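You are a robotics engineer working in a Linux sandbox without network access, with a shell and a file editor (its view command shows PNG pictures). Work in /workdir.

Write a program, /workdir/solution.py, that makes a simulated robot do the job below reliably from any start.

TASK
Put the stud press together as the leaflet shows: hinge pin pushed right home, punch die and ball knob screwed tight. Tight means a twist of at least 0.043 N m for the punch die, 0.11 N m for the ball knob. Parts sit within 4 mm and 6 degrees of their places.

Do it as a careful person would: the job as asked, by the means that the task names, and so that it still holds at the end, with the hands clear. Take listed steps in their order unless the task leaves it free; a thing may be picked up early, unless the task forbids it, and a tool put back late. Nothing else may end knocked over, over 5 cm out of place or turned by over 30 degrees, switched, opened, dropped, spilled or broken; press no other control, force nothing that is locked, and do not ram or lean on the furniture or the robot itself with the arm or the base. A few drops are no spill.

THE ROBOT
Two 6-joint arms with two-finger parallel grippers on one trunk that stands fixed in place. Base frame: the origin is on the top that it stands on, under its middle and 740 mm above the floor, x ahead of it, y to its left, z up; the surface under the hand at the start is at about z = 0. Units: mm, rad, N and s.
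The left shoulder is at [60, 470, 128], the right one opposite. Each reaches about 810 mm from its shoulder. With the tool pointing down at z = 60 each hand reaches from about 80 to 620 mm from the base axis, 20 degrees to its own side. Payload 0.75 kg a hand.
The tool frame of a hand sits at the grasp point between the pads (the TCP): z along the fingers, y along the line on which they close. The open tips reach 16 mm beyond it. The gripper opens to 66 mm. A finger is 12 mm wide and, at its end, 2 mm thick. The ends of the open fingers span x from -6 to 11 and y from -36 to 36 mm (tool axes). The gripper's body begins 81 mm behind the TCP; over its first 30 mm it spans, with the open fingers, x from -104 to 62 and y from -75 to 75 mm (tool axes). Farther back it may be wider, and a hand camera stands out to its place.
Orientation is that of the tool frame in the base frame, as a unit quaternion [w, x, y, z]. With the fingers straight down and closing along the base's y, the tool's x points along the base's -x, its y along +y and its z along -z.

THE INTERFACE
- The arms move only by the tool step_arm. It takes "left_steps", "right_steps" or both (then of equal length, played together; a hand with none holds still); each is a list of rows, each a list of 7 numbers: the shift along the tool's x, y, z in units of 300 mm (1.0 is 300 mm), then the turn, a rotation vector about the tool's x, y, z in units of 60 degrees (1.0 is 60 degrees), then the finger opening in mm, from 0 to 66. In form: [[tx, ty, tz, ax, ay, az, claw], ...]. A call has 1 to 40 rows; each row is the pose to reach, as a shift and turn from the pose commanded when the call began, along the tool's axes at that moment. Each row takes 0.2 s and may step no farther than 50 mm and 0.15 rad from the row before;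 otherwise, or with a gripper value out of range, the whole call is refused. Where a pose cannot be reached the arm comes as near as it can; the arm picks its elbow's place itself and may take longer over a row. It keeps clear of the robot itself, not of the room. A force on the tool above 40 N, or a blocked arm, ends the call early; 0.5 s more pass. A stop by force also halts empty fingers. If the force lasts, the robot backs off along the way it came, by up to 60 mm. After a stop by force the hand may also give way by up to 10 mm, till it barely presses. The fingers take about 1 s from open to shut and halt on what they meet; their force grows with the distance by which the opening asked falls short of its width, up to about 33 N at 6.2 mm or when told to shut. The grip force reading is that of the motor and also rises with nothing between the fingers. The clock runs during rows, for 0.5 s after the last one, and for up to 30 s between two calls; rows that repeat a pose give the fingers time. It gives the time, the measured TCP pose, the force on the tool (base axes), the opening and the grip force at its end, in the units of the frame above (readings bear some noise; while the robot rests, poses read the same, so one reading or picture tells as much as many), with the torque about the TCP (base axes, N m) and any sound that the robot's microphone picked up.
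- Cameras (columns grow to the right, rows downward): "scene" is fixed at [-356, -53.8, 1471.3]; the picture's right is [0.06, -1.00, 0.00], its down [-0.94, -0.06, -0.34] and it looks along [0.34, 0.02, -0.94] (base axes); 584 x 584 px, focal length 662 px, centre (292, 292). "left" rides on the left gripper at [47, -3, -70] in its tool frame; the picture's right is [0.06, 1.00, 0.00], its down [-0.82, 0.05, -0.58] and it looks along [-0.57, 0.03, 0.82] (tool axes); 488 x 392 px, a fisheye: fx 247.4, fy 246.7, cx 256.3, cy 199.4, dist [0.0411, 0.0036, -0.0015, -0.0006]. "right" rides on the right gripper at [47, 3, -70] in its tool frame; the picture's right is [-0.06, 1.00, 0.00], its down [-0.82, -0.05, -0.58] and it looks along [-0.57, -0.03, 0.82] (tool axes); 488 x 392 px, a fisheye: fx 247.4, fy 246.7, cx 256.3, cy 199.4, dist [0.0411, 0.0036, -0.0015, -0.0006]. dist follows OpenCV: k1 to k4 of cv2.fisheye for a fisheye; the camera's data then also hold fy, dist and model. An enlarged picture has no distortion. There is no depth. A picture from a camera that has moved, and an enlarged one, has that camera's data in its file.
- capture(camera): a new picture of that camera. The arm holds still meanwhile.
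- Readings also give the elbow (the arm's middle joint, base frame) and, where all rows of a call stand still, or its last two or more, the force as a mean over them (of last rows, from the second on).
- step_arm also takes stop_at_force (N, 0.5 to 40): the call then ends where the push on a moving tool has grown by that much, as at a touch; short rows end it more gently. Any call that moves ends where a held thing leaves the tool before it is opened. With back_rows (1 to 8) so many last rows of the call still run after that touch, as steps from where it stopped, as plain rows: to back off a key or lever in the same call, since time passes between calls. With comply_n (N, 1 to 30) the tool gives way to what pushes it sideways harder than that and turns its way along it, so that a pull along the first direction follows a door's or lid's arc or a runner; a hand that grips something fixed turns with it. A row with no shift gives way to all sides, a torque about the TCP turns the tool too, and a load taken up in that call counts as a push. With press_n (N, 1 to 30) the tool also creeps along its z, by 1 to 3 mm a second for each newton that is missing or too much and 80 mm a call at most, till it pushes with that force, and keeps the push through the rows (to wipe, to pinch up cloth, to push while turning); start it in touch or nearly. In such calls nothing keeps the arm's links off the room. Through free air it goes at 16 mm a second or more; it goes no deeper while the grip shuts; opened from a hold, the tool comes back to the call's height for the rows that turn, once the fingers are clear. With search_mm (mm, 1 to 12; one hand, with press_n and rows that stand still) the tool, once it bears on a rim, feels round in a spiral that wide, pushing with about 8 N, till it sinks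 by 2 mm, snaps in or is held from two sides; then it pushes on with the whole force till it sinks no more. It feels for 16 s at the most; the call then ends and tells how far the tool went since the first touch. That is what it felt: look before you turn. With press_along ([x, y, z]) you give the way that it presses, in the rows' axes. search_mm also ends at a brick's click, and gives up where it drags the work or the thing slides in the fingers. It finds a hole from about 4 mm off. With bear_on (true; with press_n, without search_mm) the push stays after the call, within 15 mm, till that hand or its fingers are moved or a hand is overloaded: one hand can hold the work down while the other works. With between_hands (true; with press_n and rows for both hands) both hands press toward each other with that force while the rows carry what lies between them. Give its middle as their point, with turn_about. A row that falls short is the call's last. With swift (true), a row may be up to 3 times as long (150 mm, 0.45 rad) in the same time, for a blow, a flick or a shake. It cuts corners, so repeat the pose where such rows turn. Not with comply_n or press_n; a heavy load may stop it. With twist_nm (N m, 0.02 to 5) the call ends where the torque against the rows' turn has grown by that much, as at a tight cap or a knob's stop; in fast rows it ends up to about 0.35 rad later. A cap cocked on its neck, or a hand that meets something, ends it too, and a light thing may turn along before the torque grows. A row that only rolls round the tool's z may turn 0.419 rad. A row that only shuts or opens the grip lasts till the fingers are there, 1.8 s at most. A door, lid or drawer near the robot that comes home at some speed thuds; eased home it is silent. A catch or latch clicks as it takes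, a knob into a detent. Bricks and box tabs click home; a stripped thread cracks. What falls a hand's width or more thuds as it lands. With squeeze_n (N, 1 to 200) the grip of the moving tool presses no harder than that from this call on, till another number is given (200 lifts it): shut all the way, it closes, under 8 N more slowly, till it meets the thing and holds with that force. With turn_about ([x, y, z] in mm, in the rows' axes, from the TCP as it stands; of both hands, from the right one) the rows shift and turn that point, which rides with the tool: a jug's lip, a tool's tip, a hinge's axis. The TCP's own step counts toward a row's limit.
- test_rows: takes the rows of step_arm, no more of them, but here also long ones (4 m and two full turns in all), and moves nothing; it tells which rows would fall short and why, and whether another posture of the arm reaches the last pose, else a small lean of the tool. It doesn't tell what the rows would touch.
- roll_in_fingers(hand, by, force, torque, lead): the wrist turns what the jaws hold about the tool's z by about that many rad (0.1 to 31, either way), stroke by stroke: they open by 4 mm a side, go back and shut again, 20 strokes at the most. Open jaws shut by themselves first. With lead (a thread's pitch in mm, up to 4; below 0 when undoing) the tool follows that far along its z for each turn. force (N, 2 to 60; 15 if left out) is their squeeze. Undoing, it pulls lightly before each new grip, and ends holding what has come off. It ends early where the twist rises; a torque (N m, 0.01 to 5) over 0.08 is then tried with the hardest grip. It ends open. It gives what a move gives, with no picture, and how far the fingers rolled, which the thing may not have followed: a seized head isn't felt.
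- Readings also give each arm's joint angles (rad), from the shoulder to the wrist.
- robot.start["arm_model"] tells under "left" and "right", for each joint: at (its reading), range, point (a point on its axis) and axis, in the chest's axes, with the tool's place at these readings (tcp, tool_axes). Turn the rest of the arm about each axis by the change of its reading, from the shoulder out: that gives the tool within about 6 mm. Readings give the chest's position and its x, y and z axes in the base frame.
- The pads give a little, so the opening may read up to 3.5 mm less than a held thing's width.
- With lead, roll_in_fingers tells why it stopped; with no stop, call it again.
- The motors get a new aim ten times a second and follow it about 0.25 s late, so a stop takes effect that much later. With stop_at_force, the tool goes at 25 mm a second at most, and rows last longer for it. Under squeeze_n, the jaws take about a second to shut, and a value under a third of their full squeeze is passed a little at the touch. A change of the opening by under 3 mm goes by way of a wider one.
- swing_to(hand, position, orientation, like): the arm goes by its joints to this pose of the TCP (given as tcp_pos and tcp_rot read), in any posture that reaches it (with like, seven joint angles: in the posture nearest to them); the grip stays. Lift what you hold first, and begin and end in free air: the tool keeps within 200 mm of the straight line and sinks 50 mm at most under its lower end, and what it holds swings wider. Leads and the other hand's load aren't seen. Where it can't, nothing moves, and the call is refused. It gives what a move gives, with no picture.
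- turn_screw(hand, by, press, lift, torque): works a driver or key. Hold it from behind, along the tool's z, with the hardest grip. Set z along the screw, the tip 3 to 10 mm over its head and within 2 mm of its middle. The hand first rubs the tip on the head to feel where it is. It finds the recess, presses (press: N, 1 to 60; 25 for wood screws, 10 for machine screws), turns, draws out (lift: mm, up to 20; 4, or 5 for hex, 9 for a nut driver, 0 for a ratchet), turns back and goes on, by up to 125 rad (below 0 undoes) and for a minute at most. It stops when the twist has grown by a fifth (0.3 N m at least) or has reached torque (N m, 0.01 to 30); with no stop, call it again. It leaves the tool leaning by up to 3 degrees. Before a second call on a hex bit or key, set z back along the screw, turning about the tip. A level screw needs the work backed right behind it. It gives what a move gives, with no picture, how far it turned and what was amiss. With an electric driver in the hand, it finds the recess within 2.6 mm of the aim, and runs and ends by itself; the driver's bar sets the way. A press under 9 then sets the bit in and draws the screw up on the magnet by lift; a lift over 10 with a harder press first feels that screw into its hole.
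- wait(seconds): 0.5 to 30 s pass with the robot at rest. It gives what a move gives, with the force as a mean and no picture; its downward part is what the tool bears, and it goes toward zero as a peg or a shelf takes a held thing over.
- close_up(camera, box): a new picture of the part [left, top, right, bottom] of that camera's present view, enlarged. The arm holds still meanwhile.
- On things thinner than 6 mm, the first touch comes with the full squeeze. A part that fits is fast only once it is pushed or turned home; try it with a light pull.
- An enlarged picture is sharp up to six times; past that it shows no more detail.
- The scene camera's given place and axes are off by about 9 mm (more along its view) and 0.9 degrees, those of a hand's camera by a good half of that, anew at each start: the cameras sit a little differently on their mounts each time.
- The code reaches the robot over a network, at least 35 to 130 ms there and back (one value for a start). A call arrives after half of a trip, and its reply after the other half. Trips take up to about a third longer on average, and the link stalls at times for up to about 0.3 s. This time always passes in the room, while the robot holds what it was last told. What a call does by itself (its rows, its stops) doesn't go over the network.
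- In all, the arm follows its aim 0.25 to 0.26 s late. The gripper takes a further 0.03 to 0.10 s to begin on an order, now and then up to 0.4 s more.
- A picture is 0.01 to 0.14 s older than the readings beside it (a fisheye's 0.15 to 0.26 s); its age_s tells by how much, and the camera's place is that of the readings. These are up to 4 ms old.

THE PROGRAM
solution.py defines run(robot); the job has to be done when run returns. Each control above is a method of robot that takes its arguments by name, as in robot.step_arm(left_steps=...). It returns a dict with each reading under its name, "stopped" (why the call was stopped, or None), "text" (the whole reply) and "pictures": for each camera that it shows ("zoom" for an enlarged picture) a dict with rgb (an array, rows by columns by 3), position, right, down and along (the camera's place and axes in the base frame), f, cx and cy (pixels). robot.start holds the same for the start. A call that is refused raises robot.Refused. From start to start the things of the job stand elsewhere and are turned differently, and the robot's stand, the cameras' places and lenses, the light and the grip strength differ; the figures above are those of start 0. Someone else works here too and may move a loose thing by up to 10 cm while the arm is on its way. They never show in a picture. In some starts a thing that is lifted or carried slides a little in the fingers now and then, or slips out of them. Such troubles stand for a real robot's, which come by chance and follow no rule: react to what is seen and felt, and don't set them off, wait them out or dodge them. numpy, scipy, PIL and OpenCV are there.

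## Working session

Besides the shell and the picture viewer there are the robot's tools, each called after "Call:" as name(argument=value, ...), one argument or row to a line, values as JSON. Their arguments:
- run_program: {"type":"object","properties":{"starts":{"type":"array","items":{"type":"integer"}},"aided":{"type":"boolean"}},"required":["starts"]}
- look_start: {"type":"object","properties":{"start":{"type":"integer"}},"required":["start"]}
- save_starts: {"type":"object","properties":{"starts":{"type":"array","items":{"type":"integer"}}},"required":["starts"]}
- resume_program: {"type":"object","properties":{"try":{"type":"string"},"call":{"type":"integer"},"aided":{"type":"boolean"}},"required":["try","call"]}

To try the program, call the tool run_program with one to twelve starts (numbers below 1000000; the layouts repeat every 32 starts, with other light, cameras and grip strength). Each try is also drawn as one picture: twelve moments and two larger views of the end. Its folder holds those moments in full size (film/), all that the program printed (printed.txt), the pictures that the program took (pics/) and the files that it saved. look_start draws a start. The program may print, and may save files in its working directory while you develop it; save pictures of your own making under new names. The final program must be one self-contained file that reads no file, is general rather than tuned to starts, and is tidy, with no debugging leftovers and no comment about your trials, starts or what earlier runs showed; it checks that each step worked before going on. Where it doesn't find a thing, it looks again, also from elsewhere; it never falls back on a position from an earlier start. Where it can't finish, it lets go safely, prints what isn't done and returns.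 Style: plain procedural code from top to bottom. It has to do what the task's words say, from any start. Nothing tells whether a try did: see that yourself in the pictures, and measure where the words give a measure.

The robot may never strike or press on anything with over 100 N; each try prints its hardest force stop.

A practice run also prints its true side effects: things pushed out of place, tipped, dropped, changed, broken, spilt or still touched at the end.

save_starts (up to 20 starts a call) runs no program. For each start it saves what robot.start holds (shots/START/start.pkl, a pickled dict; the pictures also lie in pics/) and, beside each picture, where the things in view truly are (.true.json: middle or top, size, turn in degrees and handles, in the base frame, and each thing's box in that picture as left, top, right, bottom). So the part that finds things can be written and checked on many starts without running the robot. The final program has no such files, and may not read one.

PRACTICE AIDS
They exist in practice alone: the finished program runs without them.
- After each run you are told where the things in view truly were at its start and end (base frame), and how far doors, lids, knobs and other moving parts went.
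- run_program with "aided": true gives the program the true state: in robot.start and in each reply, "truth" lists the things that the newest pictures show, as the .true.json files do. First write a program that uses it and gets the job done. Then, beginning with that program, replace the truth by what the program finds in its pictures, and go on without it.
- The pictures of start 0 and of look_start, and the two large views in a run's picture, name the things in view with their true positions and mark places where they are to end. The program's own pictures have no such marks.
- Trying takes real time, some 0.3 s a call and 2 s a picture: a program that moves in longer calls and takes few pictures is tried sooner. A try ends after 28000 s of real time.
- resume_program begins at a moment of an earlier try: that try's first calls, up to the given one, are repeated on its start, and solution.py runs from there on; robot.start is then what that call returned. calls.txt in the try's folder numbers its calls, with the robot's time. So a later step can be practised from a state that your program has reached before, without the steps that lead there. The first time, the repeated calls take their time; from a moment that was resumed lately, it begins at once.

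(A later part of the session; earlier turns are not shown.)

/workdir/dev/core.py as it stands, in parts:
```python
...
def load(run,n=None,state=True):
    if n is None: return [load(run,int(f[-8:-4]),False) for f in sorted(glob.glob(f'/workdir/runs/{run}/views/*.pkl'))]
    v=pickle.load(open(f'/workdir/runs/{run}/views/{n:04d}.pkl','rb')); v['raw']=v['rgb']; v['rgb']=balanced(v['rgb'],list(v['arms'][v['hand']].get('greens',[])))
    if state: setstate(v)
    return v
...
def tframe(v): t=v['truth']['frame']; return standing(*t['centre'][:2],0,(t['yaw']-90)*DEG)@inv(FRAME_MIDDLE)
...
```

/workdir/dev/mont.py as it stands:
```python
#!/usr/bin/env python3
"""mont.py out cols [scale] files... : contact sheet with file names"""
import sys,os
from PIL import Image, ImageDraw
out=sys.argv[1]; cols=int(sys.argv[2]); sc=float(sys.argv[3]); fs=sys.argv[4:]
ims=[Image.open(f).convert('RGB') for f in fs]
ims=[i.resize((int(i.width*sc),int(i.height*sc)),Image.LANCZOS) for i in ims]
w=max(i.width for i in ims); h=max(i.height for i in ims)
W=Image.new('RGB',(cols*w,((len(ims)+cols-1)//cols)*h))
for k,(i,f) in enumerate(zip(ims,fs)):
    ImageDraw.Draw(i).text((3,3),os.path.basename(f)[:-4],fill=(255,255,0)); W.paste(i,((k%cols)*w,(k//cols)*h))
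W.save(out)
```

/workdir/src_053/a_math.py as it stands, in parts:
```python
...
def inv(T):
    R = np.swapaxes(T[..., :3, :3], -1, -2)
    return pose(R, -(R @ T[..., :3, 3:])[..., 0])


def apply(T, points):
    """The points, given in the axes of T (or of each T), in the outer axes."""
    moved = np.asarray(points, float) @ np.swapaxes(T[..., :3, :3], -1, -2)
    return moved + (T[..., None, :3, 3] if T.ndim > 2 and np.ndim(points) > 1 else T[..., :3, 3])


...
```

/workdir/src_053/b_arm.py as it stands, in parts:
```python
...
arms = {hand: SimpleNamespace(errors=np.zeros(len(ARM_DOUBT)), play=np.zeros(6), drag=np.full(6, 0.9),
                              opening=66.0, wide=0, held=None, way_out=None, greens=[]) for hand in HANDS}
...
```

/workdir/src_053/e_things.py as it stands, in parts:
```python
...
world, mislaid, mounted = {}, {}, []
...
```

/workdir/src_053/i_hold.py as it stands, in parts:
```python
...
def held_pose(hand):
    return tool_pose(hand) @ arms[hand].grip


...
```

```bash
cd /workdir; sed -n 100,226p runs/053_start16/log.txt | grep -v "anchors_for" | cut -c1-200
```

```text
[131 386s]  take [22.3, 25.6]
[132 388s]  >> bring left 18
[136 398s]       fit frame [135] 0.87 moved [-0.4, 1.2, 1.7, 0.1, -0.2, 0.1]
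[136 398s]       fit frame [136] 0.48 moved [-0.7, -0.7, -0.8, 0.1, 0.1, -0.1]
[136 398s]       fit spring [135, 136] 0.6 moved [-0.0, 0.4, -3.2, 0.3, -0.4, 0.0]
[136 398s]       fit spring [135, 136] 0.6 moved [-0.0, 0.6, -3.2, 0.5, -0.4, 0.1]
[136 398s]  gauge spring aside 0.4 gap 17.5 tilt 0.6 lag [ 0.2  0.1 -2.6] fingers 21.4
[140 403s]  hover spring aside 0.1 gap 5.5 tilt 0.4 lag [ 0.  -0.  -0.4] fingers 21.4
[141 404s]  >> let_go left
[144 408s]  >> locate spring
[149 419s]        fit frame [147] 0.61 moved [0.1, 0.3, 0.8, 0.1, -0.2, 0.0]
[149 419s]        fit frame [149] 0.72 moved [-0.3, 1.4, 0.9, -0.0, -0.1, 0.2]
[149 419s]        fit spring [147, 149] 0.64 moved [1.0, -1.7, 0.9, -1.5, 1.0, 0.0]
[149 419s]   inspect ['spring', True, [[192.5, -4.3, 165.6], 'z', [0.02, 0.03, 1.0], 'aside 1.9 gap 0.9 tilt 1.8', 'TRUE [188.0, -4.0, 165.0] in frame [1.9, -0.3, 165.0] yaw -2.0 tilt 0']]
[149 419s] CHECKPOINT spring call 149 real 697 cpu 102
[149 419s] >> locate ram
[153 427s]       fit ram [151, 153] 0.69 moved [-0.5, -0.6, 1.8, 5.2, -3.4, 0.2]
[153 427s]  look_closely ['ram', True, [[216.7, 449.6, 11.9], 'z', [0.89, -0.45, 0.07], '', 'TRUE [214.0, 450.0, 11.0] in frame [-323.7, 317.2, 11.0] yaw 63.0 tilt 86']]
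[153 427s] >> fit_ram
[153 427s]  choose_grasp ['ram', 0.97, [0.0, 44, 'tool z', [-0.6, 0.3, -0.8]]]
[153 427s]  >> take left ram
[155 431s]        fit ram [155] 0.84 moved [0.8, 0.5, -1.0, -0.1, -0.1, 0.1]
[162 438s]  take [26.0, 26.3]
[163 440s]  >> bring left 108
[165 451s]  >> thread_in left 87.7 [4.5, 9] [[191.3, -3.0, 193.7], 50]
[167 451s]        fit frame [166] 0.95 moved [-0.7, -0.0, -1.3, 0.1, 0.1, -0.1]
[167 451s]        fit frame [167] 0.57 moved [-0.5, -1.1, -0.5, 0.0, 0.0, 0.0]
[167 451s]        fit ram [166, 167] 0.29 moved [-0.7, -1.9, -2.3, -1.0, 0.7, -0.2]
[167 451s]        fit ram [166, 167] 0.84 moved [-19.8, -23.3, 5.2, -14.8, 12.6, -0.9]
[167 451s]   gauge ram aside 31.1 gap 112.6 tilt 19.1 lag [1.6 1.3 0.5] fingers 26.0
[167 451s]        fit spring [166, 167] 0.67 moved [1.2, -1.2, -0.0, -0.0, -0.0, -0.0]
[172 460s]   hover ram aside 1.8 gap 90.2 tilt 0.5 lag [-0.1 -0.9  1.7] fingers 26.0
[174 460s]        fit frame [173] 0.68 moved [0.9, 0.6, -0.3, 0.1, -0.1, -0.1]
[174 460s]        fit frame [174] 0.73 moved [-0.5, -1.0, -0.9, 0.0, 0.1, -0.1]
[174 460s]        fit ram [173, 174] 0.85 moved [0.2, 0.0, 0.1, -0.1, 0.2, 0.0]
[174 460s]   gauge ram aside 2.1 gap 90.2 tilt 0.4 lag [-0.1 -0.9  1.7] fingers 26.0
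[174 460s]        fit spring [173, 174] 0.68 moved [0.4, -0.1, 0.4, 0.0, 0.0, 0.0]
[179 466s]   hover ram aside 1.1 gap 89.8 tilt 0.5 lag [ 0.6 -0.1  1.9] fingers 26.0
[181 468s]   probe [True, 'ram aside 1.4 gap 80.2 tilt 0.1 lag [ 0.4  0.3 -1.5] fingers 26.0']
[181 468s]  thread_in ram aside 1.4 gap 80.2 tilt 0.1 lag [ 0.4  0.3 -1.5] fingers 26.0
[183 473s]  >> thread_in left 57.7 [4.5, 9] [[191.3, -3.0, 169.7], 50]
[185 473s]        fit frame [184] 0.7 moved [1.1, 0.6, -0.0, 0.1, -0.1, -0.2]
[185 473s]        fit frame [185] 0.72 moved [-0.4, -1.6, -0.4, -0.0, 0.0, 0.1]
[185 473s]        fit ram [184, 185] 0.8 moved [-0.2, 0.2, -0.1, -0.0, 0.0, 0.0]
[185 473s]   gauge ram aside 1.9 gap 69.7 tilt 1.5 lag [ 1.3  0.7 -5.7] fingers 26.0
[190 478s]   hover ram aside 2.5 gap 60.8 tilt 0.3 lag [-2.2 -1.3  0.9] fingers 26.0
[191 480s]   probe [False, 'ram aside 2.6 gap 59.4 tilt 1.0 lag [-0.7  0.5 -6.1] fingers 26.0']
[194 481s]        fit frame [193] 0.69 moved [0.7, 0.6, 0.2, 0.1, -0.1, -0.1]
[194 481s]        fit frame [194] 0.72 moved [-0.5, -0.9, -0.4, 0.1, 0.1, 0.0]
[194 481s]        fit ram [193, 194] 0.89 moved [0.2, -0.1, -0.2, 0.1, -0.1, -0.0]
[194 481s]   gauge ram aside 2.4 gap 60.0 tilt 1.1 lag [ 0.4 -0.9  2.5] fingers 26.0
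[199 487s]   hover ram aside 1.3 gap 61.4 tilt 0.2 lag [0.9 1.  0.2] fingers 26.0
[200 488s]   probe [False, 'ram aside 6.1 gap 59.7 tilt 1.7 lag [-2.5  2.1 -6.4] fingers 26.0']
[203 490s]        fit frame [202] 0.71 moved [1.0, 0.3, 0.3, 0.1, -0.1, -0.1]
[203 490s]        fit frame [203] 0.72 moved [-0.8, -1.0, -0.5, 0.0, 0.1, 0.0]
[203 490s]        fit ram [202, 203] 0.77 moved [0.4, 0.9, 0.2, 0.6, -0.5, 0.1]
[203 490s]   gauge ram aside 5.1 gap 61.4 tilt 1.3 lag [ 0.2 -0.1  1.5] fingers 26.0
[208 495s]   hover ram aside 1.9 gap 61.1 tilt 0.3 lag [ 1.  -0.8  0.1] fingers 26.0
[210 495s]        fit frame [209] 0.67 moved [0.7, 0.6, -0.0, 0.1, -0.1, -0.1]
[210 495s]        fit frame [210] 0.69 moved [-0.4, -1.3, -0.4, 0.0, 0.0, 0.1]
[210 495s]        fit ram [209, 210] 0.72 moved [-0.3, -0.6, -0.2, -0.4, 0.4, -0.0]
[210 495s]        fit ram [209, 210] 0.72 moved [1.2, 1.0, -1.3, 1.0, -0.9, 0.1]
[210 495s]   gauge ram aside 1.4 gap 61.0 tilt 0.5 lag [ 1.  -0.8  0.1] fingers 26.0
[215 501s]   hover ram aside 2.6 gap 60.9 tilt 0.4 lag [-1.1 -2.5  0.2] fingers 26.0
[220 506s]   hover ram aside 5.7 gap 61.3 tilt 0.7 lag [ 2.3  3.6 -0.4] fingers 26.0
[221 508s]   probe [False, 'ram aside 5.0 gap 59.6 tilt 1.1 lag [ 1.8  3.  -6.3] fingers 26.0']
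[224 509s]        fit frame [223] 0.67 moved [1.0, -0.0, 0.1, -0.0, -0.1, -0.1]
[224 509s]        fit frame [224] 0.7 moved [-0.5, -1.5, -0.2, -0.0, 0.1, 0.1]
[224 509s]        fit ram [223, 224] 0.77 moved [0.1, 0.5, -0.1, 0.1, -0.1, 0.0]
[224 509s]   gauge ram aside 6.5 gap 61.5 tilt 0.5 lag [2.8 1.  1.1] fingers 26.0
[227 513s]   hover ram aside 0.5 gap 61.9 tilt 0.4 lag [ 0.2  0.1 -0.2] fingers 26.0
[229 513s]        fit frame [228] 0.65 moved [1.3, 0.7, 0.5, 0.1, -0.0, -0.0]
[229 513s]        fit frame [229] 0.7 moved [-0.1, -1.3, -0.4, 0.0, -0.0, 0.0]
[229 513s]        fit ram [228, 229] 0.76 moved [-0.7, -0.9, -0.2, -0.3, 0.2, -0.1]
[229 513s]   gauge ram aside 0.7 gap 61.7 tilt 0.1 lag [ 0.2  0.1 -0.2] fingers 26.0
[230 514s]   hover ram aside 0.4 gap 61.8 tilt 0.3 lag [ 0.2  0.1 -0. ] fingers 26.0
[235 519s]   hover ram aside 0.7 gap 61.7 tilt 0.2 lag [-0.   0.6 -0. ] fingers 26.0
[236 521s]   probe [False, 'ram aside 1.9 gap 59.5 tilt 0.8 lag [-0.4  1.3 -6.3] fingers 26.0']
[239 522s]        fit frame [238] 0.65 moved [0.5, 0.6, 0.2, 0.1, -0.0, -0.1]
[239 522s]        fit frame [239] 0.71 moved [-0.3, -1.2, -0.4, 0.0, 0.0, 0.0]
[239 522s]        fit ram [238, 239] 0.81 moved [0.4, -0.2, -0.0, -0.1, 0.1, -0.0]
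[239 522s]   gauge ram aside 1.6 gap 60.6 tilt 0.2 lag [ 1.8 -1.4  2.1] fingers 26.0
[243 527s]   hover ram aside 0.5 gap 61.6 tilt 0.4 lag [ 0.3  0.3 -0.5] fingers 26.0
[247 531s]   hover ram aside 0.8 gap 61.5 tilt 0.4 lag [-0.2 -0.2 -0. ] fingers 26.0
[248 532s]   probe [False, 'ram aside 6.2 gap 60.0 tilt 1.6 lag [-2.5  1.2 -6.7] fingers 26.0']
[251 534s]        fit frame [250] 0.68 moved [0.9, 0.1, 0.2, 0.1, -0.1, -0.2]
[251 534s]        fit frame [251] 0.71 moved [-0.7, -1.2, -0.4, 0.0, 0.1, 0.0]
[251 534s]        fit ram [250, 251] 0.84 moved [0.2, 1.1, 0.0, 0.3, -0.1, 0.1]
[251 534s]   gauge ram aside 4.1 gap 61.4 tilt 1.0 lag [0.7 0.1 1.3] fingers 26.0
[256 539s]   hover ram aside 0.6 gap 62.6 tilt 0.3 lag [-0.1 -0.7 -0.9] fingers 26.0
[258 539s]        fit frame [257] 0.69 moved [0.8, 0.8, 0.1, 0.1, -0.1, -0.1]
[258 539s]        fit frame [258] 0.7 moved [-0.8, -1.1, -0.6, 0.0, 0.1, 0.0]
[258 539s]        fit ram [257, 258] 0.91 moved [-0.1, -0.8, -0.1, -0.1, -0.1, -0.1]
[258 539s]   gauge ram aside 0.9 gap 62.5 tilt 0.4 lag [-0.1 -0.7 -0.9] fingers 26.0
[262 544s]   hover ram aside 0.4 gap 62.0 tilt 0.3 lag [ 0.3  0.2 -0.4] fingers 26.0
[262 544s]   hover ram aside 0.4 gap 62.0 tilt 0.3 lag [ 0.3  0.2 -0.4] fingers 26.0
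[263 546s]   probe [False, 'ram aside 3.1 gap 60.4 tilt 1.2 lag [-0.7  1.6 -7.1] fingers 26.0']
[266 547s]        fit frame [265] 0.7 moved [0.9, 0.4, -0.0, 0.1, -0.1, -0.1]
[266 547s]        fit frame [266] 0.7 moved [-0.4, -1.1, -0.2, 0.0, 0.1, 0.0]
[266 547s]        fit ram [265, 266] 0.79 moved [-0.9, -0.8, -0.2, -0.4, 0.5, -0.0]
[266 547s]   gauge ram aside 3.5 gap 60.7 tilt 1.2 lag [ 1.4 -0.   1.8] fingers 26.0
[271 552s]   hover ram aside 1.0 gap 60.3 tilt 0.8 lag [0.3 0.8 0.2] fingers 26.0
[273 552s]        fit frame [272] 0.65 moved [1.4, 0.5, 0.2, 0.1, 0.0, -0.1]
[273 552s]        fit frame [273] 0.73 moved [-0.3, -1.2, -0.5, 0.0, 0.1, 0.1]
[273 552s]        fit ram [272, 273] 0.74 moved [1.2, 2.2, -0.1, 1.2, -1.3, 0.0]
[273 552s]        fit ram [272, 273] 0.72 moved [0.3, 1.1, -0.1, 0.5, -0.6, -0.0]
[273 552s]   gauge ram aside 2.2 gap 60.2 tilt 1.6 lag [0.3 0.8 0.2] fingers 26.0
[276 557s]   hover ram aside 0.3 gap 60.6 tilt 0.4 lag [-0.1 -0.1  1.2] fingers 26.0
[281 562s]   hover ram aside 1.9 gap 62.7 tilt 0.2 lag [ 0.4 -0.  -0.6] fingers 26.0
[282 563s]   probe [False, 'ram aside 7.1 gap 61.8 tilt 1.1 lag [ 0.6  3.6 -8.5] fingers 26.0']
[285 565s]        fit frame [284] 0.72 moved [1.0, 0.3, 0.2, 0.1, -0.2, -0.1]
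[285 565s]        fit frame [285] 0.71 moved [-0.3, -1.1, -0.2, -0.0, -0.0, 0.1]
```

```bash
cd /workdir; grep -n "fit_ram" runs/053_start20/log.txt | head -1; sed -n 95,206p runs/053_start20/log.txt | grep -v "anchors_for" | cut -c1-200
```

```text
114:[170 409s] >> fit_ram
[150 358s]  >> bring left 18
[154 374s]       fit frame [153] 0.65 moved [-0.6, 0.2, 0.7, -0.1, 0.2, -0.1]
[154 374s]       fit frame [154] 0.6 moved [-0.7, -1.4, 0.5, 0.1, -0.0, 0.1]
[154 374s]       fit spring [153, 154] 0.6 moved [1.8, -1.8, -1.1, 0.4, 0.3, 0.0]
[154 374s]       fit spring [153, 154] 0.64 moved [1.0, -1.1, 0.1, 2.0, 1.9, 0.1]
[154 374s]  gauge spring aside 2.5 gap 15.9 tilt 0.3 lag [0.2 0.7 1. ] fingers 21.3
[157 378s]  hover spring aside 0.1 gap 6.0 tilt 0.0 lag [ 0.1 -0.  -0. ] fingers 21.3
[158 379s]  >> let_go left
[161 383s]  >> locate spring
[166 399s]        fit frame [164] 0.73 moved [1.4, 0.7, 1.5, 0.0, 0.2, -0.2]
[166 399s]        fit frame [166] 0.62 moved [0.4, 0.2, 0.5, 0.1, 0.1, 0.2]
[166 399s]        fit spring [164, 166] 0.64 moved [-0.6, -1.2, -0.8, 0.8, -0.5, -0.1]
[166 399s]   inspect ['spring', True, [[202.3, -28.2, 163.9], 'z', [-0.01, -0.01, 1.0], 'aside 1.3 gap -0.8 tilt 1.0', 'TRUE [205.0, -28.0, 165.0] in frame [1.4, -1.8, 165.0] yaw 97.0 tilt 0']]
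[166 399s] CHECKPOINT spring call 166 real 608 cpu 69
[166 399s] >> locate ram
[170 409s]       fit ram [168, 170] 0.8 moved [-2.0, -1.1, 0.0, -0.2, 0.6, 0.5]
[170 409s]  look_closely ['ram', True, [[173.4, 399.3, 47.9], 'z', [0.01, 0.0, 1.0], '', 'TRUE [175.0, 400.0, 48.0] in frame [-345.8, 250.3, 48.0] yaw 117.0 tilt 0']]
[170 409s] >> fit_ram
[170 409s]  choose_grasp ['ram', 0.93, [0.0, 44, 'tool z', [-0.4, 0.3, -0.9]]]
[170 409s]  >> take left ram
[172 414s]        fit ram [172] 0.73 moved [-0.5, 0.5, -1.0, 0.0, 0.1, -0.1]
[177 420s]  take [25.8, 32.9]
[178 422s]  >> bring left 108
[180 433s]  >> thread_in left 87.7 [4.5, 9] [[203.0, -26.7, 193.7], 50]
[182 433s]        fit frame [181] 0.84 moved [-1.0, 0.5, 2.2, -0.1, 0.3, 0.0]
[182 433s]        fit frame [182] 0.67 moved [1.0, -1.3, 0.8, 0.0, 0.2, 0.1]
[182 433s]        fit ram [181, 182] 0.72 moved [-3.3, 2.6, -0.4, 1.6, 1.2, -0.1]
[182 433s]        fit ram [181, 182] 0.76 moved [-2.9, 3.5, -0.6, 2.2, 0.9, -0.5]
[182 433s]   gauge ram aside 4.2 gap 107.5 tilt 2.0 lag [-0.  -0.5  0. ] fingers 25.8
[182 433s]        fit spring [181, 182] 0.59 moved [-0.1, -0.6, -0.0, 0.0, 0.0, 0.0]
[187 440s]   hover ram aside 1.3 gap 92.1 tilt 0.2 lag [ 1.3 -1.6 -0.4] fingers 25.8
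[189 440s]        fit frame [188] 0.89 moved [-0.7, 0.2, 3.4, -0.1, 0.4, 0.0]
[189 440s]        fit frame [189] 0.68 moved [1.2, -1.2, 0.5, -0.0, 0.2, 0.1]
[189 440s]        fit ram [188, 189] 0.65 moved [0.4, -0.9, 0.0, -0.7, -0.7, -0.1]
[189 440s]        fit ram [188, 189] 0.71 moved [0.6, 1.8, -1.1, 0.9, -0.8, -0.9]
[189 440s]   gauge ram aside 0.6 gap 92.1 tilt 0.9 lag [ 1.3 -1.6 -0.4] fingers 25.8
[189 440s]        fit spring [188, 189] 0.63 moved [-0.6, -2.4, 0.2, -0.0, -0.1, -0.0]
[194 446s]   hover ram aside 1.4 gap 90.8 tilt 0.6 lag [ 0.5 -1.   1. ] fingers 25.8
[196 446s]        fit frame [195] 0.85 moved [-0.5, 0.4, 3.1, -0.1, 0.3, 0.0]
[196 446s]        fit frame [196] 0.64 moved [1.4, -0.7, 0.6, 0.0, 0.2, 0.0]
[196 446s]        fit ram [195, 196] 0.66 moved [0.2, -0.5, 0.2, 0.2, -0.1, -0.1]
[196 446s]        fit ram [195, 196] 0.72 moved [0.5, 2.3, -0.9, 1.5, 0.0, -0.8]
[196 446s]   gauge ram aside 1.9 gap 91.0 tilt 0.8 lag [ 0.5 -1.   1. ] fingers 25.8
[196 446s]        fit spring [195, 196] 0.6 moved [0.6, 1.8, -0.2, 0.1, -0.0, 0.0]
[201 452s]   hover ram aside 2.8 gap 91.0 tilt 0.2 lag [-0.2  1.1 -0.2] fingers 25.8
[202 454s]   probe [False, 'ram aside 3.1 gap 87.0 tilt 0.5 lag [ 0.2  1.3 -3.8] fingers 25.8']
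[205 455s]        fit frame [204] 0.74 moved [-1.0, 0.2, 3.1, -0.1, 0.3, 0.0]
[205 455s]        fit frame [205] 0.63 moved [1.3, -1.1, 0.9, 0.0, 0.2, 0.0]
[205 455s]        fit ram [204, 205] 0.62 moved [0.3, 0.4, -0.0, 0.1, 0.0, -0.0]
[205 455s]        fit ram [204, 205] 0.71 moved [0.5, 3.1, -1.2, 1.3, 0.3, -0.5]
[205 455s]   gauge ram aside 3.7 gap 93.2 tilt 0.7 lag [ 0.4  0.7 -0.5] fingers 25.8
[205 455s]        fit spring [204, 205] 0.63 moved [0.0, 0.5, -0.2, 0.0, -0.0, -0.0]
[210 461s]   hover ram aside 2.5 gap 90.4 tilt 0.4 lag [-1.1 -0.4 -0.7] fingers 25.8
[212 461s]        fit frame [211] 0.77 moved [-1.0, 0.5, 3.4, -0.1, 0.3, 0.0]
[212 461s]        fit frame [212] 0.68 moved [1.6, -1.4, 1.1, -0.0, 0.2, 0.1]
[212 461s]        fit ram [211, 212] 0.69 moved [-0.1, -0.2, 0.1, 0.0, -0.1, -0.1]
[212 461s]        fit ram [211, 212] 0.65 moved [-0.1, -0.5, -0.2, -0.1, -0.1, 0.0]
[212 461s]   gauge ram aside 2.6 gap 90.5 tilt 0.5 lag [-1.1 -0.4 -0.7] fingers 25.8
[212 461s]        fit spring [211, 212] 0.58 moved [0.0, 0.6, -0.1, 0.1, 0.0, -0.0]
[217 467s]   hover ram aside 1.1 gap 93.2 tilt 0.1 lag [0.6 0.4 0.5] fingers 25.8
[219 467s]        fit frame [218] 0.84 moved [-1.1, 0.5, 2.2, -0.0, 0.4, 0.1]
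[219 467s]        fit frame [219] 0.66 moved [1.5, -1.2, 0.9, -0.0, 0.2, 0.1]
[219 467s]        fit ram [218, 219] 0.7 moved [0.3, 1.1, -0.3, 0.1, 0.0, -0.0]
[219 467s]        fit ram [218, 219] 0.72 moved [0.4, 1.8, -0.6, 0.5, 0.0, -0.3]
[219 467s]   gauge ram aside 1.7 gap 92.9 tilt 0.1 lag [0.6 0.4 0.5] fingers 25.8
[219 467s]        fit spring [218, 219] 0.63 moved [0.1, 0.2, -0.1, 0.0, 0.0, -0.0]
[224 474s]   hover ram aside 0.6 gap 90.6 tilt 0.1 lag [-0.8  0.2  1.5] fingers 25.8
[226 476s]   probe [True, 'ram aside 0.5 gap 77.6 tilt 0.3 lag [-0.   0.   1.1] fingers 25.8']
[226 476s]  thread_in ram aside 0.5 gap 77.6 tilt 0.3 lag [-0.   0.   1.1] fingers 25.8
[228 479s]  >> thread_in left 57.7 [4.5, 9] [[203.0, -26.7, 169.7], 50]
[230 479s]        fit frame [229] 0.85 moved [-0.4, 0.8, 3.7, 0.1, 0.3, 0.0]
[230 479s]        fit frame [230] 0.71 moved [0.8, -1.2, 0.5, 0.0, 0.3, 0.1]
[230 479s]        fit ram [229, 230] 0.67 moved [-0.3, -0.4, -0.0, -0.0, -0.1, -0.0]
[230 479s]        fit ram [229, 230] 0.74 moved [-0.3, 1.7, -1.7, 0.8, 0.2, -0.2]
[230 479s]   gauge ram aside 0.7 gap 64.3 tilt 0.4 lag [-0.1 -0.8 -0.2] fingers 25.8
[235 485s]   hover ram aside 1.0 gap 60.1 tilt 0.4 lag [0.5 0.1 0.5] fingers 25.8
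[236 486s]   probe [False, 'ram aside 2.7 gap 56.6 tilt 0.6 lag [-1.2  1.2 -3.3] fingers 25.8']
[239 488s]        fit frame [238] 0.73 moved [-0.7, 0.3, 4.1, -0.1, 0.2, -0.0]
[239 488s]        fit frame [239] 0.67 moved [1.6, -1.4, 0.9, 0.1, 0.3, 0.1]
[239 488s]        fit ram [238, 239] 0.58 moved [-0.5, 2.0, 0.1, 1.1, 0.7, -0.1]
[239 488s]        fit ram [238, 239] 0.79 moved [-0.4, 2.2, -2.1, 1.2, 0.9, -0.1]
[239 488s]   gauge ram aside 1.0 gap 62.0 tilt 0.7 lag [ 0.3  0.6 -1.3] fingers 25.8
[240 490s]   hover ram aside 0.0 gap 63.3 tilt 0.6 lag [ 0.1  0.  -0.8] fingers 25.8
[242 493s]   probe [False, 'ram aside 4.7 gap 54.7 tilt 1.3 lag [-2.2  1.2 -5.9] fingers 25.8']
[245 494s]        fit frame [244] 0.82 moved [-0.3, -0.0, 6.3, -0.2, 0.1, 0.0]
[245 494s]        fit frame [245] 0.68 moved [1.2, -1.5, 1.0, -0.0, 0.3, 0.1]
[245 494s]        fit ram [244, 245] 0.73 moved [-0.3, 0.4, 0.0, -0.3, -0.3, -0.0]
[245 494s]        fit ram [244, 245] 0.73 moved [-0.4, 0.2, 0.2, -0.5, -0.2, 0.1]
[245 494s]   gauge ram aside 2.6 gap 62.0 tilt 1.6 lag [ 1.2 -0.6  0.7] fingers 25.8
[250 500s]   hover ram aside 1.6 gap 61.9 tilt 0.2 lag [ 1.4 -0.9 -0.1] fingers 25.8
[252 500s]        fit frame [251] 0.8 moved [-0.4, 0.8, 4.0, 0.1, 0.3, 0.1]
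[252 500s]        fit frame [252] 0.67 moved [1.1, -1.2, 0.6, 0.1, 0.3, 0.0]
[252 500s]        fit ram [251, 252] 0.78 moved [-0.7, 0.4, -0.1, 0.7, 0.5, -0.0]
[252 500s]   gauge ram aside 2.0 gap 61.8 tilt 1.1 lag [ 1.4 -0.9 -0.1] fingers 25.8
[257 506s]   hover ram aside 0.1 gap 64.0 tilt 0.5 lag [ 0.  0. -2.] fingers 25.8
[260 509s]   hover ram aside 0.7 gap 60.8 tilt 0.1 lag [ 0.4  0.3 -0. ] fingers 25.8
[262 512s]   probe [False, 'ram aside 3.0 gap 54.6 tilt 1.1 lag [ 0.2  0.7 -5.8] fingers 25.8']
[265 513s]        fit frame [264] 0.8 moved [0.6, -0.3, 6.6, -0.1, 0.1, 0.0]
[265 513s]        fit frame [265] 0.7 moved [1.1, -1.3, 0.8, 0.1, 0.3, 0.0]
```

```bash
cd /workdir; cat /tmp/v.py; cat dev/core.py; cat dev/tools.py; cd runs/053_start16/fits; python3 /workdir/dev/mont.py /tmp/m.png 4 1 0184_ram.jpg 0185_ram.jpg 0193_ram.jpg 0194_ram.jpg 0228_ram.jpg 0229_ram.jpg 0257_ram.jpg 0258_ram.jpg
```

```text
exec(open('/workdir/dev/core.py').read())
run=sys.argv[1]; fs=[]
for n in sys.argv[2:]:
    v=load(run,int(n),False); cv2.imwrite(f'/tmp/v{n}.jpg',pic(v)); fs.append(f'/tmp/v{n}.jpg')
os.system('python3 /workdir/dev/mont.py /tmp/m.png 4 0.8 '+' '.join(fs))
import glob,pickle,sys,time,os,json
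for _f in sorted(glob.glob('/workdir/src/[a-z]_*.py')): exec(compile(open(_f).read(),_f,'exec'))
exec(open('/workdir/dev/tools.py').read())
def load(run,n=None,state=True):
    if n is None: return [load(run,int(f[-8:-4]),False) for f in sorted(glob.glob(f'/workdir/runs/{run}/views/*.pkl'))]
    v=pickle.load(open(f'/workdir/runs/{run}/views/{n:04d}.pkl','rb')); v['raw']=v['rgb']; v['rgb']=balanced(v['rgb'],list(v['arms'][v['hand']].get('greens',[])))
    if state: setstate(v)
    return v
def setstate(v):
    for h in HANDS: vars(arms[h]).update(v['arms'][h])
    world.clear(); world.update(v['world'])
def setcp(run,tag):
    d=pickle.load(open(f'/workdir/runs/{run}/cp_{tag}.pkl','rb'))
    for h in HANDS: vars(arms[h]).update(d['arms'][h])
    world.clear(); world.update(d['world']); vars(survey).update(d['survey']); mounted[:]=d.get('mounted',[])
    if 'job' in globals(): vars(job).update(d['job'])
    if int(run[:3])<=15:
        for g in survey.sightings: g['pose']=g['pose']@shift(0,0,-1.8)
        adjust()
    return d
def tframe(v): t=v['truth']['frame']; return standing(*t['centre'][:2],0,(t['yaw']-90)*DEG)@inv(FRAME_MIDDLE)
def label(im,t): cv2.putText(im,str(t),(4,16),0,0.55,(0,255,255),2); return im
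def logged(run):
    V={v['n']:v for v in load(run)}; out={}
    for l in open(f'/workdir/runs/{run}/log.txt'):
        w=l.split()
        if len(w)>3 and w[3]=='sweep': out.setdefault(w[2],[]).append(V[int(w[0][1:])])
        if len(w)>3 and w[2]=='close': out.setdefault(w[3],[]).append(V[int(w[0][1:])])
    return out
def pic(v,sc=1,t=''): return label(cv2.resize(np.clip(v['rgb'],0,255).astype(np.uint8)[...,::-1].copy(),None,fx=sc,fy=sc,interpolation=cv2.INTER_AREA),t)
import pickle,os,time
np.set_printoptions(precision=2,suppress=True,linewidth=170)
def draw(view,camera,items,sc=1,found=True,scr=()):
    im=np.clip(view['rgb'],0,255).astype(np.uint8)[...,::-1].copy(); im=cv2.resize(im,None,fx=sc,fy=sc,interpolation=cv2.INTER_CUBIC)
    for model,T in items:
        P,_,_=contour(model,apply(inv(T),camera[:3,3])); uv=project(view,apply(inv(camera)@T,P))
        if found:
            m,r,s,e=edge_terms(view,camera,model,T,3,scr)
            for u in e[s>0.15]: cv2.circle(im,tuple(np.round(((u+.5)*sc-.5)*8).astype(int)),6,(0,255,0),-1,cv2.LINE_AA,3)
        for u in uv[in_picture(view,uv)]: cv2.circle(im,tuple(np.round(((u+.5)*sc-.5)*8).astype(int)),5,(0,0,255),-1,cv2.LINE_AA,3)
    return im
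def sheet(ims,cols,fn='/tmp/m.png'):
    h=max(i.shape[0] for i in ims); w=max(i.shape[1] for i in ims); W=np.zeros((h*((len(ims)+cols-1)//cols),w*cols,3),np.uint8)
    for k,i in enumerate(ims): W[k//cols*h:k//cols*h+i.shape[0],k%cols*w:k%cols*w+i.shape[1]]=i
    cv2.imwrite(fn,W)
def toview(pic): return dict(rgb=cv2.GaussianBlur(pic['rgb'].astype(np.float32),(0,0),0.6),lens={k:v for k,v in pic.items() if k!='rgb'})
def campose(pic): return pose(np.stack([pic['right'],pic['down'],pic['along']],1),pic['position'])
def rect(view,C,O,U,V,ur,vr,sc=4,grid=10):
    u=np.arange(ur[0],ur[1],1/sc); v=np.arange(vr[1],vr[0],-1/sc); uu,vv=np.meshgrid(u,v)
    X=np.array(O)+uu[...,None]*np.array(U)+vv[...,None]*np.array(V)
    m=project(view,apply(inv(C),X)).astype(np.float32); im=cv2.remap(np.clip(view['rgb'],0,255).astype(np.uint8)[...,::-1].copy(),m,None,cv2.INTER_CUBIC)
    o=im.copy()
    for g in range(int(np.ceil(ur[0]/grid))*grid,int(ur[1]),grid):
        x=int((g-ur[0])*sc); cv2.line(o,(x,0),(x,9999),(0,255,255),1)
        if g%(2*grid)==0: [cv2.putText(i,str(g),(x+2,12),0,0.4,(0,0,255),1) for i in (im,o)]
    for g in range(int(np.ceil(vr[0]/grid))*grid,int(vr[1]),grid):
        y=int((vr[1]-g)*sc); cv2.line(o,(0,y),(9999,y),(0,255,255),1)
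        if g%(2*grid)==0: [cv2.putText(i,str(g),(2,y-2),0,0.4,(0,0,255),1) for i in (im,o)]
    return cv2.addWeighted(im,0.75,o,0.25,0)
```

View /tmp/m.png

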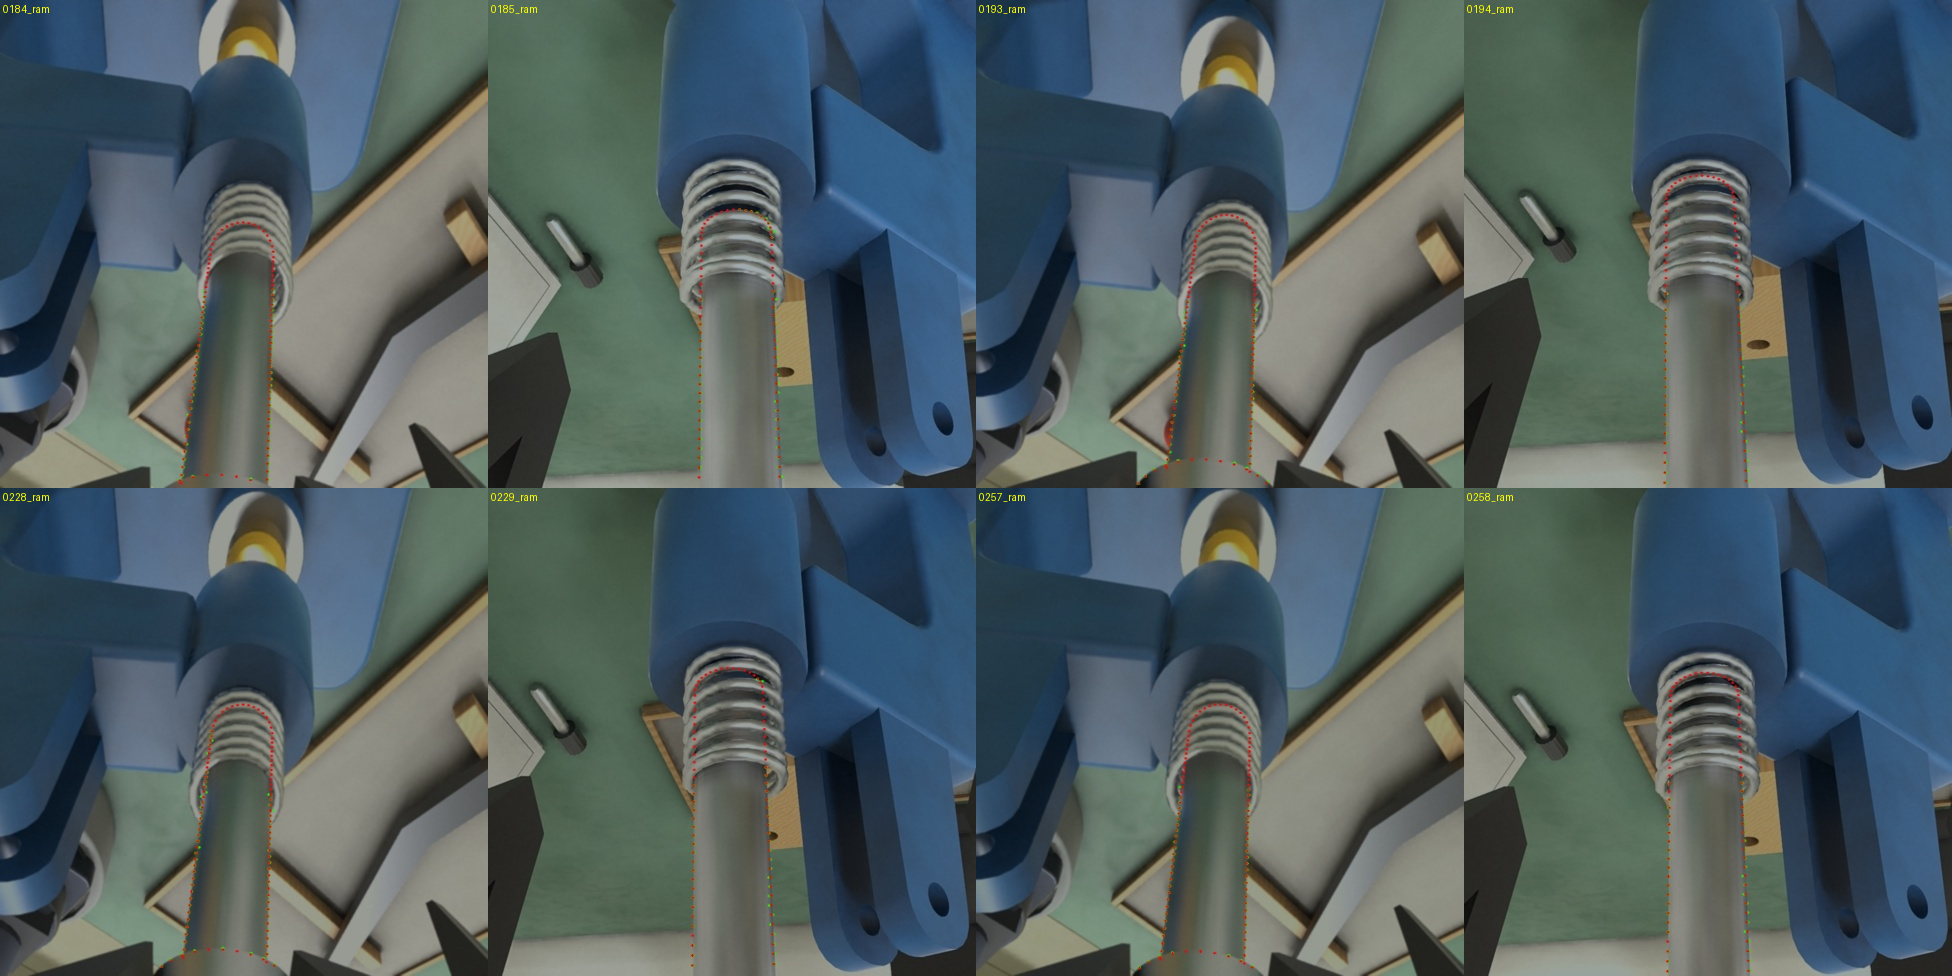

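```bash
cd /workdir; cat > /tmp/rt.py <<'E'
exec(open('/workdir/dev/core.py').read())
run=sys.argv[1]; a,b=int(sys.argv[2]),int(sys.argv[3])
for f in sorted(glob.glob(f'/workdir/runs/{run}/views/*.pkl')):
    n=int(f[-8:-4])
    if not a<=n<=b: continue
    v=load(run,n)
    if v['hand']!='right' or arms['left'].held!='ram': continue
    t=v['truth']; F=tframe(v)
    P=inv(world['frame'])@held_pose('left')
    def tr(k): return apply(inv(F),t[k]['centre']).round(1)
    print(n,'true ram',tr('ram'),'tilt',t['ram']['tilt'],'size',t['ram']['size'],'spring',tr('spring'),t['spring']['tilt'],'| est mid',apply(P,(0,0,47.9)).round(1),'tip',P[:3,3].round(1), 'frame',t['frame']['centre'],t['frame']['yaw'])
E
python3 /tmp/rt.py 053_start16 165 390; python3 /tmp/rt.py 053_start20 180 372
```

```text
167 true ram [  0.  -14.6 249. ] tilt 19 size [27.0, 27.0, 96.0] spring [  1.9  -0.3 165. ] 0 | est mid [ -1.8  -1.  247.4] tip [ -2.1  -0.7 199.5] frame [164.0, 24.0, 105.0] 41.0
174 true ram [  1.8   1.2 230. ] tilt 1 size [27.0, 27.0, 96.0] spring [  1.9  -0.3 165. ] 0 | est mid [  1.7   1.  230.1] tip [  1.4   1.2 182.2] frame [164.0, 24.0, 105.0] 41.0
185 true ram [ -0.2  -1.1 209. ] tilt 1 size [27.0, 27.0, 96.0] spring [  1.2  -1.  165. ] 0 | est mid [ -0.1  -1.2 209.7] tip [  1.1  -1.7 161.8] frame [164.0, 24.0, 105.0] 41.0
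194 true ram [  1.1   0.4 200. ] tilt 1 size [27.0, 27.0, 96.0] spring [  2.5   0.5 165. ] 0 | est mid [  1.1   0.9 200.1] tip [  1.8   1.3 152.2] frame [164.0, 24.0, 105.0] 41.0
203 true ram [  3.5  -3.  201. ] tilt 2 size [27.0, 27.0, 96.0] spring [  3.5  -3.  165. ] 0 | est mid [  3.5  -2.9 201.1] tip [  4.7  -3.7 153.2] frame [164.0, 24.0, 105.0] 41.0
210 true ram [ -1.   1. 201.] tilt 1 size [27.0, 27.0, 96.0] spring [ -1.7   0.2 165. ] 0 | est mid [ -1.8   0.9 201. ] tip [ -1.5   1.  153.1] frame [164.0, 24.0, 105.0] 41.0
224 true ram [ -4.9  -5.  202. ] tilt 1 size [27.0, 27.0, 96.0] spring [ -3.5  -4.9 165. ] 0 | est mid [ -4.2  -5.2 201.4] tip [ -3.8  -5.4 153.5] frame [164.0, 24.0, 105.0] 41.0
229 true ram [  0.5  -0.4 202. ] tilt 0 size [27.0, 27.0, 96.0] spring [ -0.2  -1.1 165. ] 0 | est mid [ -0.1   0.1 201.8] tip [ -0.2   0.4 153.9] frame [164.0, 24.0, 105.0] 41.0
239 true ram [ -0.4   1.7 201. ] tilt 0 size [27.0, 27.0, 96.0] spring [ -0.4   1.7 165. ] 0 | est mid [ -1.1   1.2 200.5] tip [ -1.    1.3 152.6] frame [164.0, 24.0, 105.0] 41.0
251 true ram [  3.4  -1.6 201. ] tilt 1 size [27.0, 27.0, 96.0] spring [  3.4  -1.6 165. ] 0 | est mid [  3.4  -2.1 201.3] tip [  4.2  -2.8 153.4] frame [164.0, 24.0, 105.0] 41.0
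258 true ram [  0.5  -0.4 203. ] tilt 0 size [27.0, 27.0, 96.0] spring [ -0.3   0.3 165. ] 0 | est mid [  0.1   0.6 202.5] tip [  0.4   0.5 154.6] frame [164.0, 24.0, 105.0] 41.0
266 true ram [ -0.8  -1.9 201. ] tilt 1 size [27.0, 27.0, 96.0] spring [  0.6  -1.8 165. ] 0 | est mid [ -0.9  -1.9 200.8] tip [ -0.4  -2.2 152.9] frame [164.0, 24.0, 105.0] 41.0
273 true ram [ -1.7   0.2 201. ] tilt 1 size [27.0, 27.0, 96.0] spring [ -1.7   0.2 165. ] 0 | est mid [ -1.3  -0.5 200.2] tip [ -0.6  -0.8 152.3] frame [164.0, 24.0, 105.0] 41.0
285 true ram [ -2.   -6.2 203. ] tilt 2 size [27.0, 27.0, 96.0] spring [ -0.5  -7.5 165. ] 0 | est mid [ -2.   -6.3 202. ] tip [ -1.8  -6.9 154.1] frame [164.0, 24.0, 105.0] 41.0
292 true ram [ -0.9  -0.5 202. ] tilt 0 size [27.0, 27.0, 96.0] spring [ -0.2  -1.1 165. ] 0 | est mid [ -0.8   0.2 201.6] tip [ -0.9   0.2 153.7] frame [164.0, 24.0, 105.0] 41.0
306 true ram [ -0.5   3.1 202. ] tilt 1 size [27.0, 27.0, 96.0] spring [  1.    1.8 165. ] 0 | est mid [ -0.6   2.2 201.5] tip [ -0.3   2.1 153.6] frame [164.0, 24.0, 105.0] 41.0
320 true ram [ -6.2  -6.5 203. ] tilt 0 size [27.0, 27.0, 96.0] spring [ -5.5  -5.7 165. ] 0 | est mid [ -5.8  -6.5 201.7] tip [ -5.8  -6.5 153.8] frame [164.0, 24.0, 105.0] 41.0
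327 true ram [ -0.9  -0.5 203. ] tilt 2 size [27.0, 27.0, 96.0] spring [ -1.8   1.6 165. ] 0 | est mid [ -0.   -0.6 201.9] tip [ -0.2  -0.6 154. ] frame [164.0, 24.0, 105.0] 41.0
334 true ram [ -1.   1. 202.] tilt 2 size [27.0, 27.0, 96.0] spring [ -0.8  -1.9 165. ] 2 | est mid [ -0.8   1.3 200.8] tip [ -1.1   1.3 152.9] frame [164.0, 24.0, 105.0] 41.0
348 true ram [ -2.8  -4.1 202. ] tilt 2 size [27.0, 27.0, 96.0] spring [ -1.3  -5.4 165. ] 0 | est mid [ -2.3  -4.8 201. ] tip [ -2.1  -5.5 153.1] frame [164.0, 24.0, 105.0] 41.0
355 true ram [  0.5  -0.4 203. ] tilt 0 size [27.0, 27.0, 96.0] spring [  1.2  -1.  165. ] 0 | est mid [  0.9  -0.7 201.8] tip [  0.8  -0.9 153.9] frame [164.0, 24.0, 105.0] 41.0
369 true ram [ -1.5  -2.6 202. ] tilt 1 size [27.0, 27.0, 96.0] spring [  0.   -3.9 165. ] 0 | est mid [ -1.7  -3.8 201.5] tip [ -1.2  -4.3 153.6] frame [164.0, 24.0, 105.0] 41.0
376 true ram [  0.5  -0.4 201. ] tilt 1 size [27.0, 27.0, 96.0] spring [  0.5  -0.4 165. ] 0 | est mid [  0.8  -0.4 200.5] tip [  1.6  -0.6 152.6] frame [164.0, 24.0, 105.0] 41.0
182 true ram [ -0.8  -1.3 248. ] tilt 1 size [27.0, 27.0, 96.0] spring [  1.4  -1.8 165. ] 0 | est mid [ -0.    0.5 247.9] tip [ -0.1   0.4 200. ] frame [183.0, 1.0, 105.0] 40.0
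189 true ram [  0.5   0.3 234. ] tilt 2 size [27.0, 27.0, 96.0] spring [  1.4  -1.8 165. ] 0 | est mid [ -0.9   1.1 232. ] tip [ -0.9   0.9 184.1] frame [183.0, 1.0, 105.0] 40.0
196 true ram [  2.8  -1.7 232. ] tilt 1 size [27.0, 27.0, 96.0] spring [  1.4  -1.8 165. ] 0 | est mid [  1.3  -1.4 230.7] tip [  0.9  -1.  182.8] frame [183.0, 1.0, 105.0] 40.0
205 true ram [  1.5  -3.2 234. ] tilt 3 size [27.0, 27.0, 96.0] spring [  1.4  -1.8 165. ] 0 | est mid [  0.7  -3.5 233.2] tip [  1.1  -4.  185.3] frame [183.0, 1.0, 105.0] 40.0
212 true ram [  2.  -1. 231.] tilt 2 size [27.0, 27.0, 96.0] spring [  1.4  -1.8 165. ] 0 | est mid [  2.3  -0.4 230.3] tip [  2.5  -0.2 182.4] frame [183.0, 1.0, 105.0] 40.0
219 true ram [ -0.2  -0.5 234. ] tilt 2 size [27.0, 27.0, 96.0] spring [  1.4  -1.8 165. ] 0 | est mid [ -1.   -0.5 233.1] tip [ -1.   -0.6 185.2] frame [183.0, 1.0, 105.0] 40.0
230 true ram [  1.2  -0.4 205. ] tilt 2 size [27.0, 27.0, 96.0] spring [  2.  -1. 165.] 0 | est mid [  0.3   0.8 204.2] tip [  0.5   0.9 156.3] frame [183.0, 1.0, 105.0] 40.0
239 true ram [  2.1  -2.4 205. ] tilt 3 size [27.0, 27.0, 96.0] spring [  2.9  -3.1 165. ] 0 | est mid [  1.6  -1.9 203.9] tip [  2.3  -2.  156. ] frame [183.0, 1.0, 105.0] 40.0
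245 true ram [  2.8  -1.7 205. ] tilt 3 size [27.0, 27.0, 96.0] spring [  4.3  -3.  165. ] 0 | est mid [  2.1  -0.4 201.9] tip [  3.1  -0.3 154. ] frame [183.0, 1.0, 105.0] 40.0
252 true ram [  0.5   0.3 205. ] tilt 2 size [27.0, 27.0, 96.0] spring [  2.  -1. 165.] 0 | est mid [ -1.    1.  201.8] tip [ -1.2   1.  153.9] frame [183.0, 1.0, 105.0] 40.0
265 true ram [  2.  -1. 206.] tilt 3 size [27.0, 27.0, 96.0] spring [  3.5  -2.3 165. ] 0 | est mid [  0.4   0.4 202.1] tip [  0.9   0.  154.2] frame [183.0, 1.0, 105.0] 40.0
280 true ram [  0.7  -2.6 209. ] tilt 2 size [27.0, 27.0, 96.0] spring [  1.5  -3.2 165. ] 0 | est mid [  1.2  -1.6 205.3] tip [  2.   -1.9 157.4] frame [183.0, 1.0, 105.0] 40.0
295 true ram [  2.  -1. 204.] tilt 3 size [27.0, 27.0, 96.0] spring [  3.5  -2.3 165. ] 0 | est mid [ -0.8   0.9 200.6] tip [ -0.2   0.9 152.7] frame [183.0, 1.0, 105.0] 40.0
309 true ram [  2.8  -1.7 206. ] tilt 2 size [27.0, 27.0, 96.0] spring [  2.9  -3.1 165. ] 0 | est mid [  0.8  -0.  202.7] tip [  1.1  -0.3 154.8] frame [183.0, 1.0, 105.0] 40.0
324 true ram [  2.6  -0.3 205. ] tilt 3 size [27.0, 27.0, 96.0] spring [  4.2  -1.5 165. ] 0 | est mid [  1.7   0.6 201.3] tip [  2.    0.3 153.4] frame [183.0, 1.0, 105.0] 40.0
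338 true ram [  1.4  -1.8 206. ] tilt 2 size [27.0, 27.0, 96.0] spring [  0.7  -2.6 165. ] 0 | est mid [ -0.2  -0.5 202.2] tip [  0.4  -0.4 154.3] frame [183.0, 1.0, 105.0] 40.0
351 true ram [  3.3   0.5 205. ] tilt 3 size [27.0, 27.0, 96.0] spring [  3.4  -0.9 165. ] 0 | est mid [  1.4   1.7 201.2] tip [  1.8   1.1 153.3] frame [183.0, 1.0, 105.0] 40.0
358 true ram [  1.2  -0.4 203. ] tilt 2 size [27.0, 27.0, 96.0] spring [  1.4  -1.8 165. ] 0 | est mid [ -0.5   0.5 199.4] tip [ -0.4   0.2 151.5] frame [183.0, 1.0, 105.0] 40.0
```

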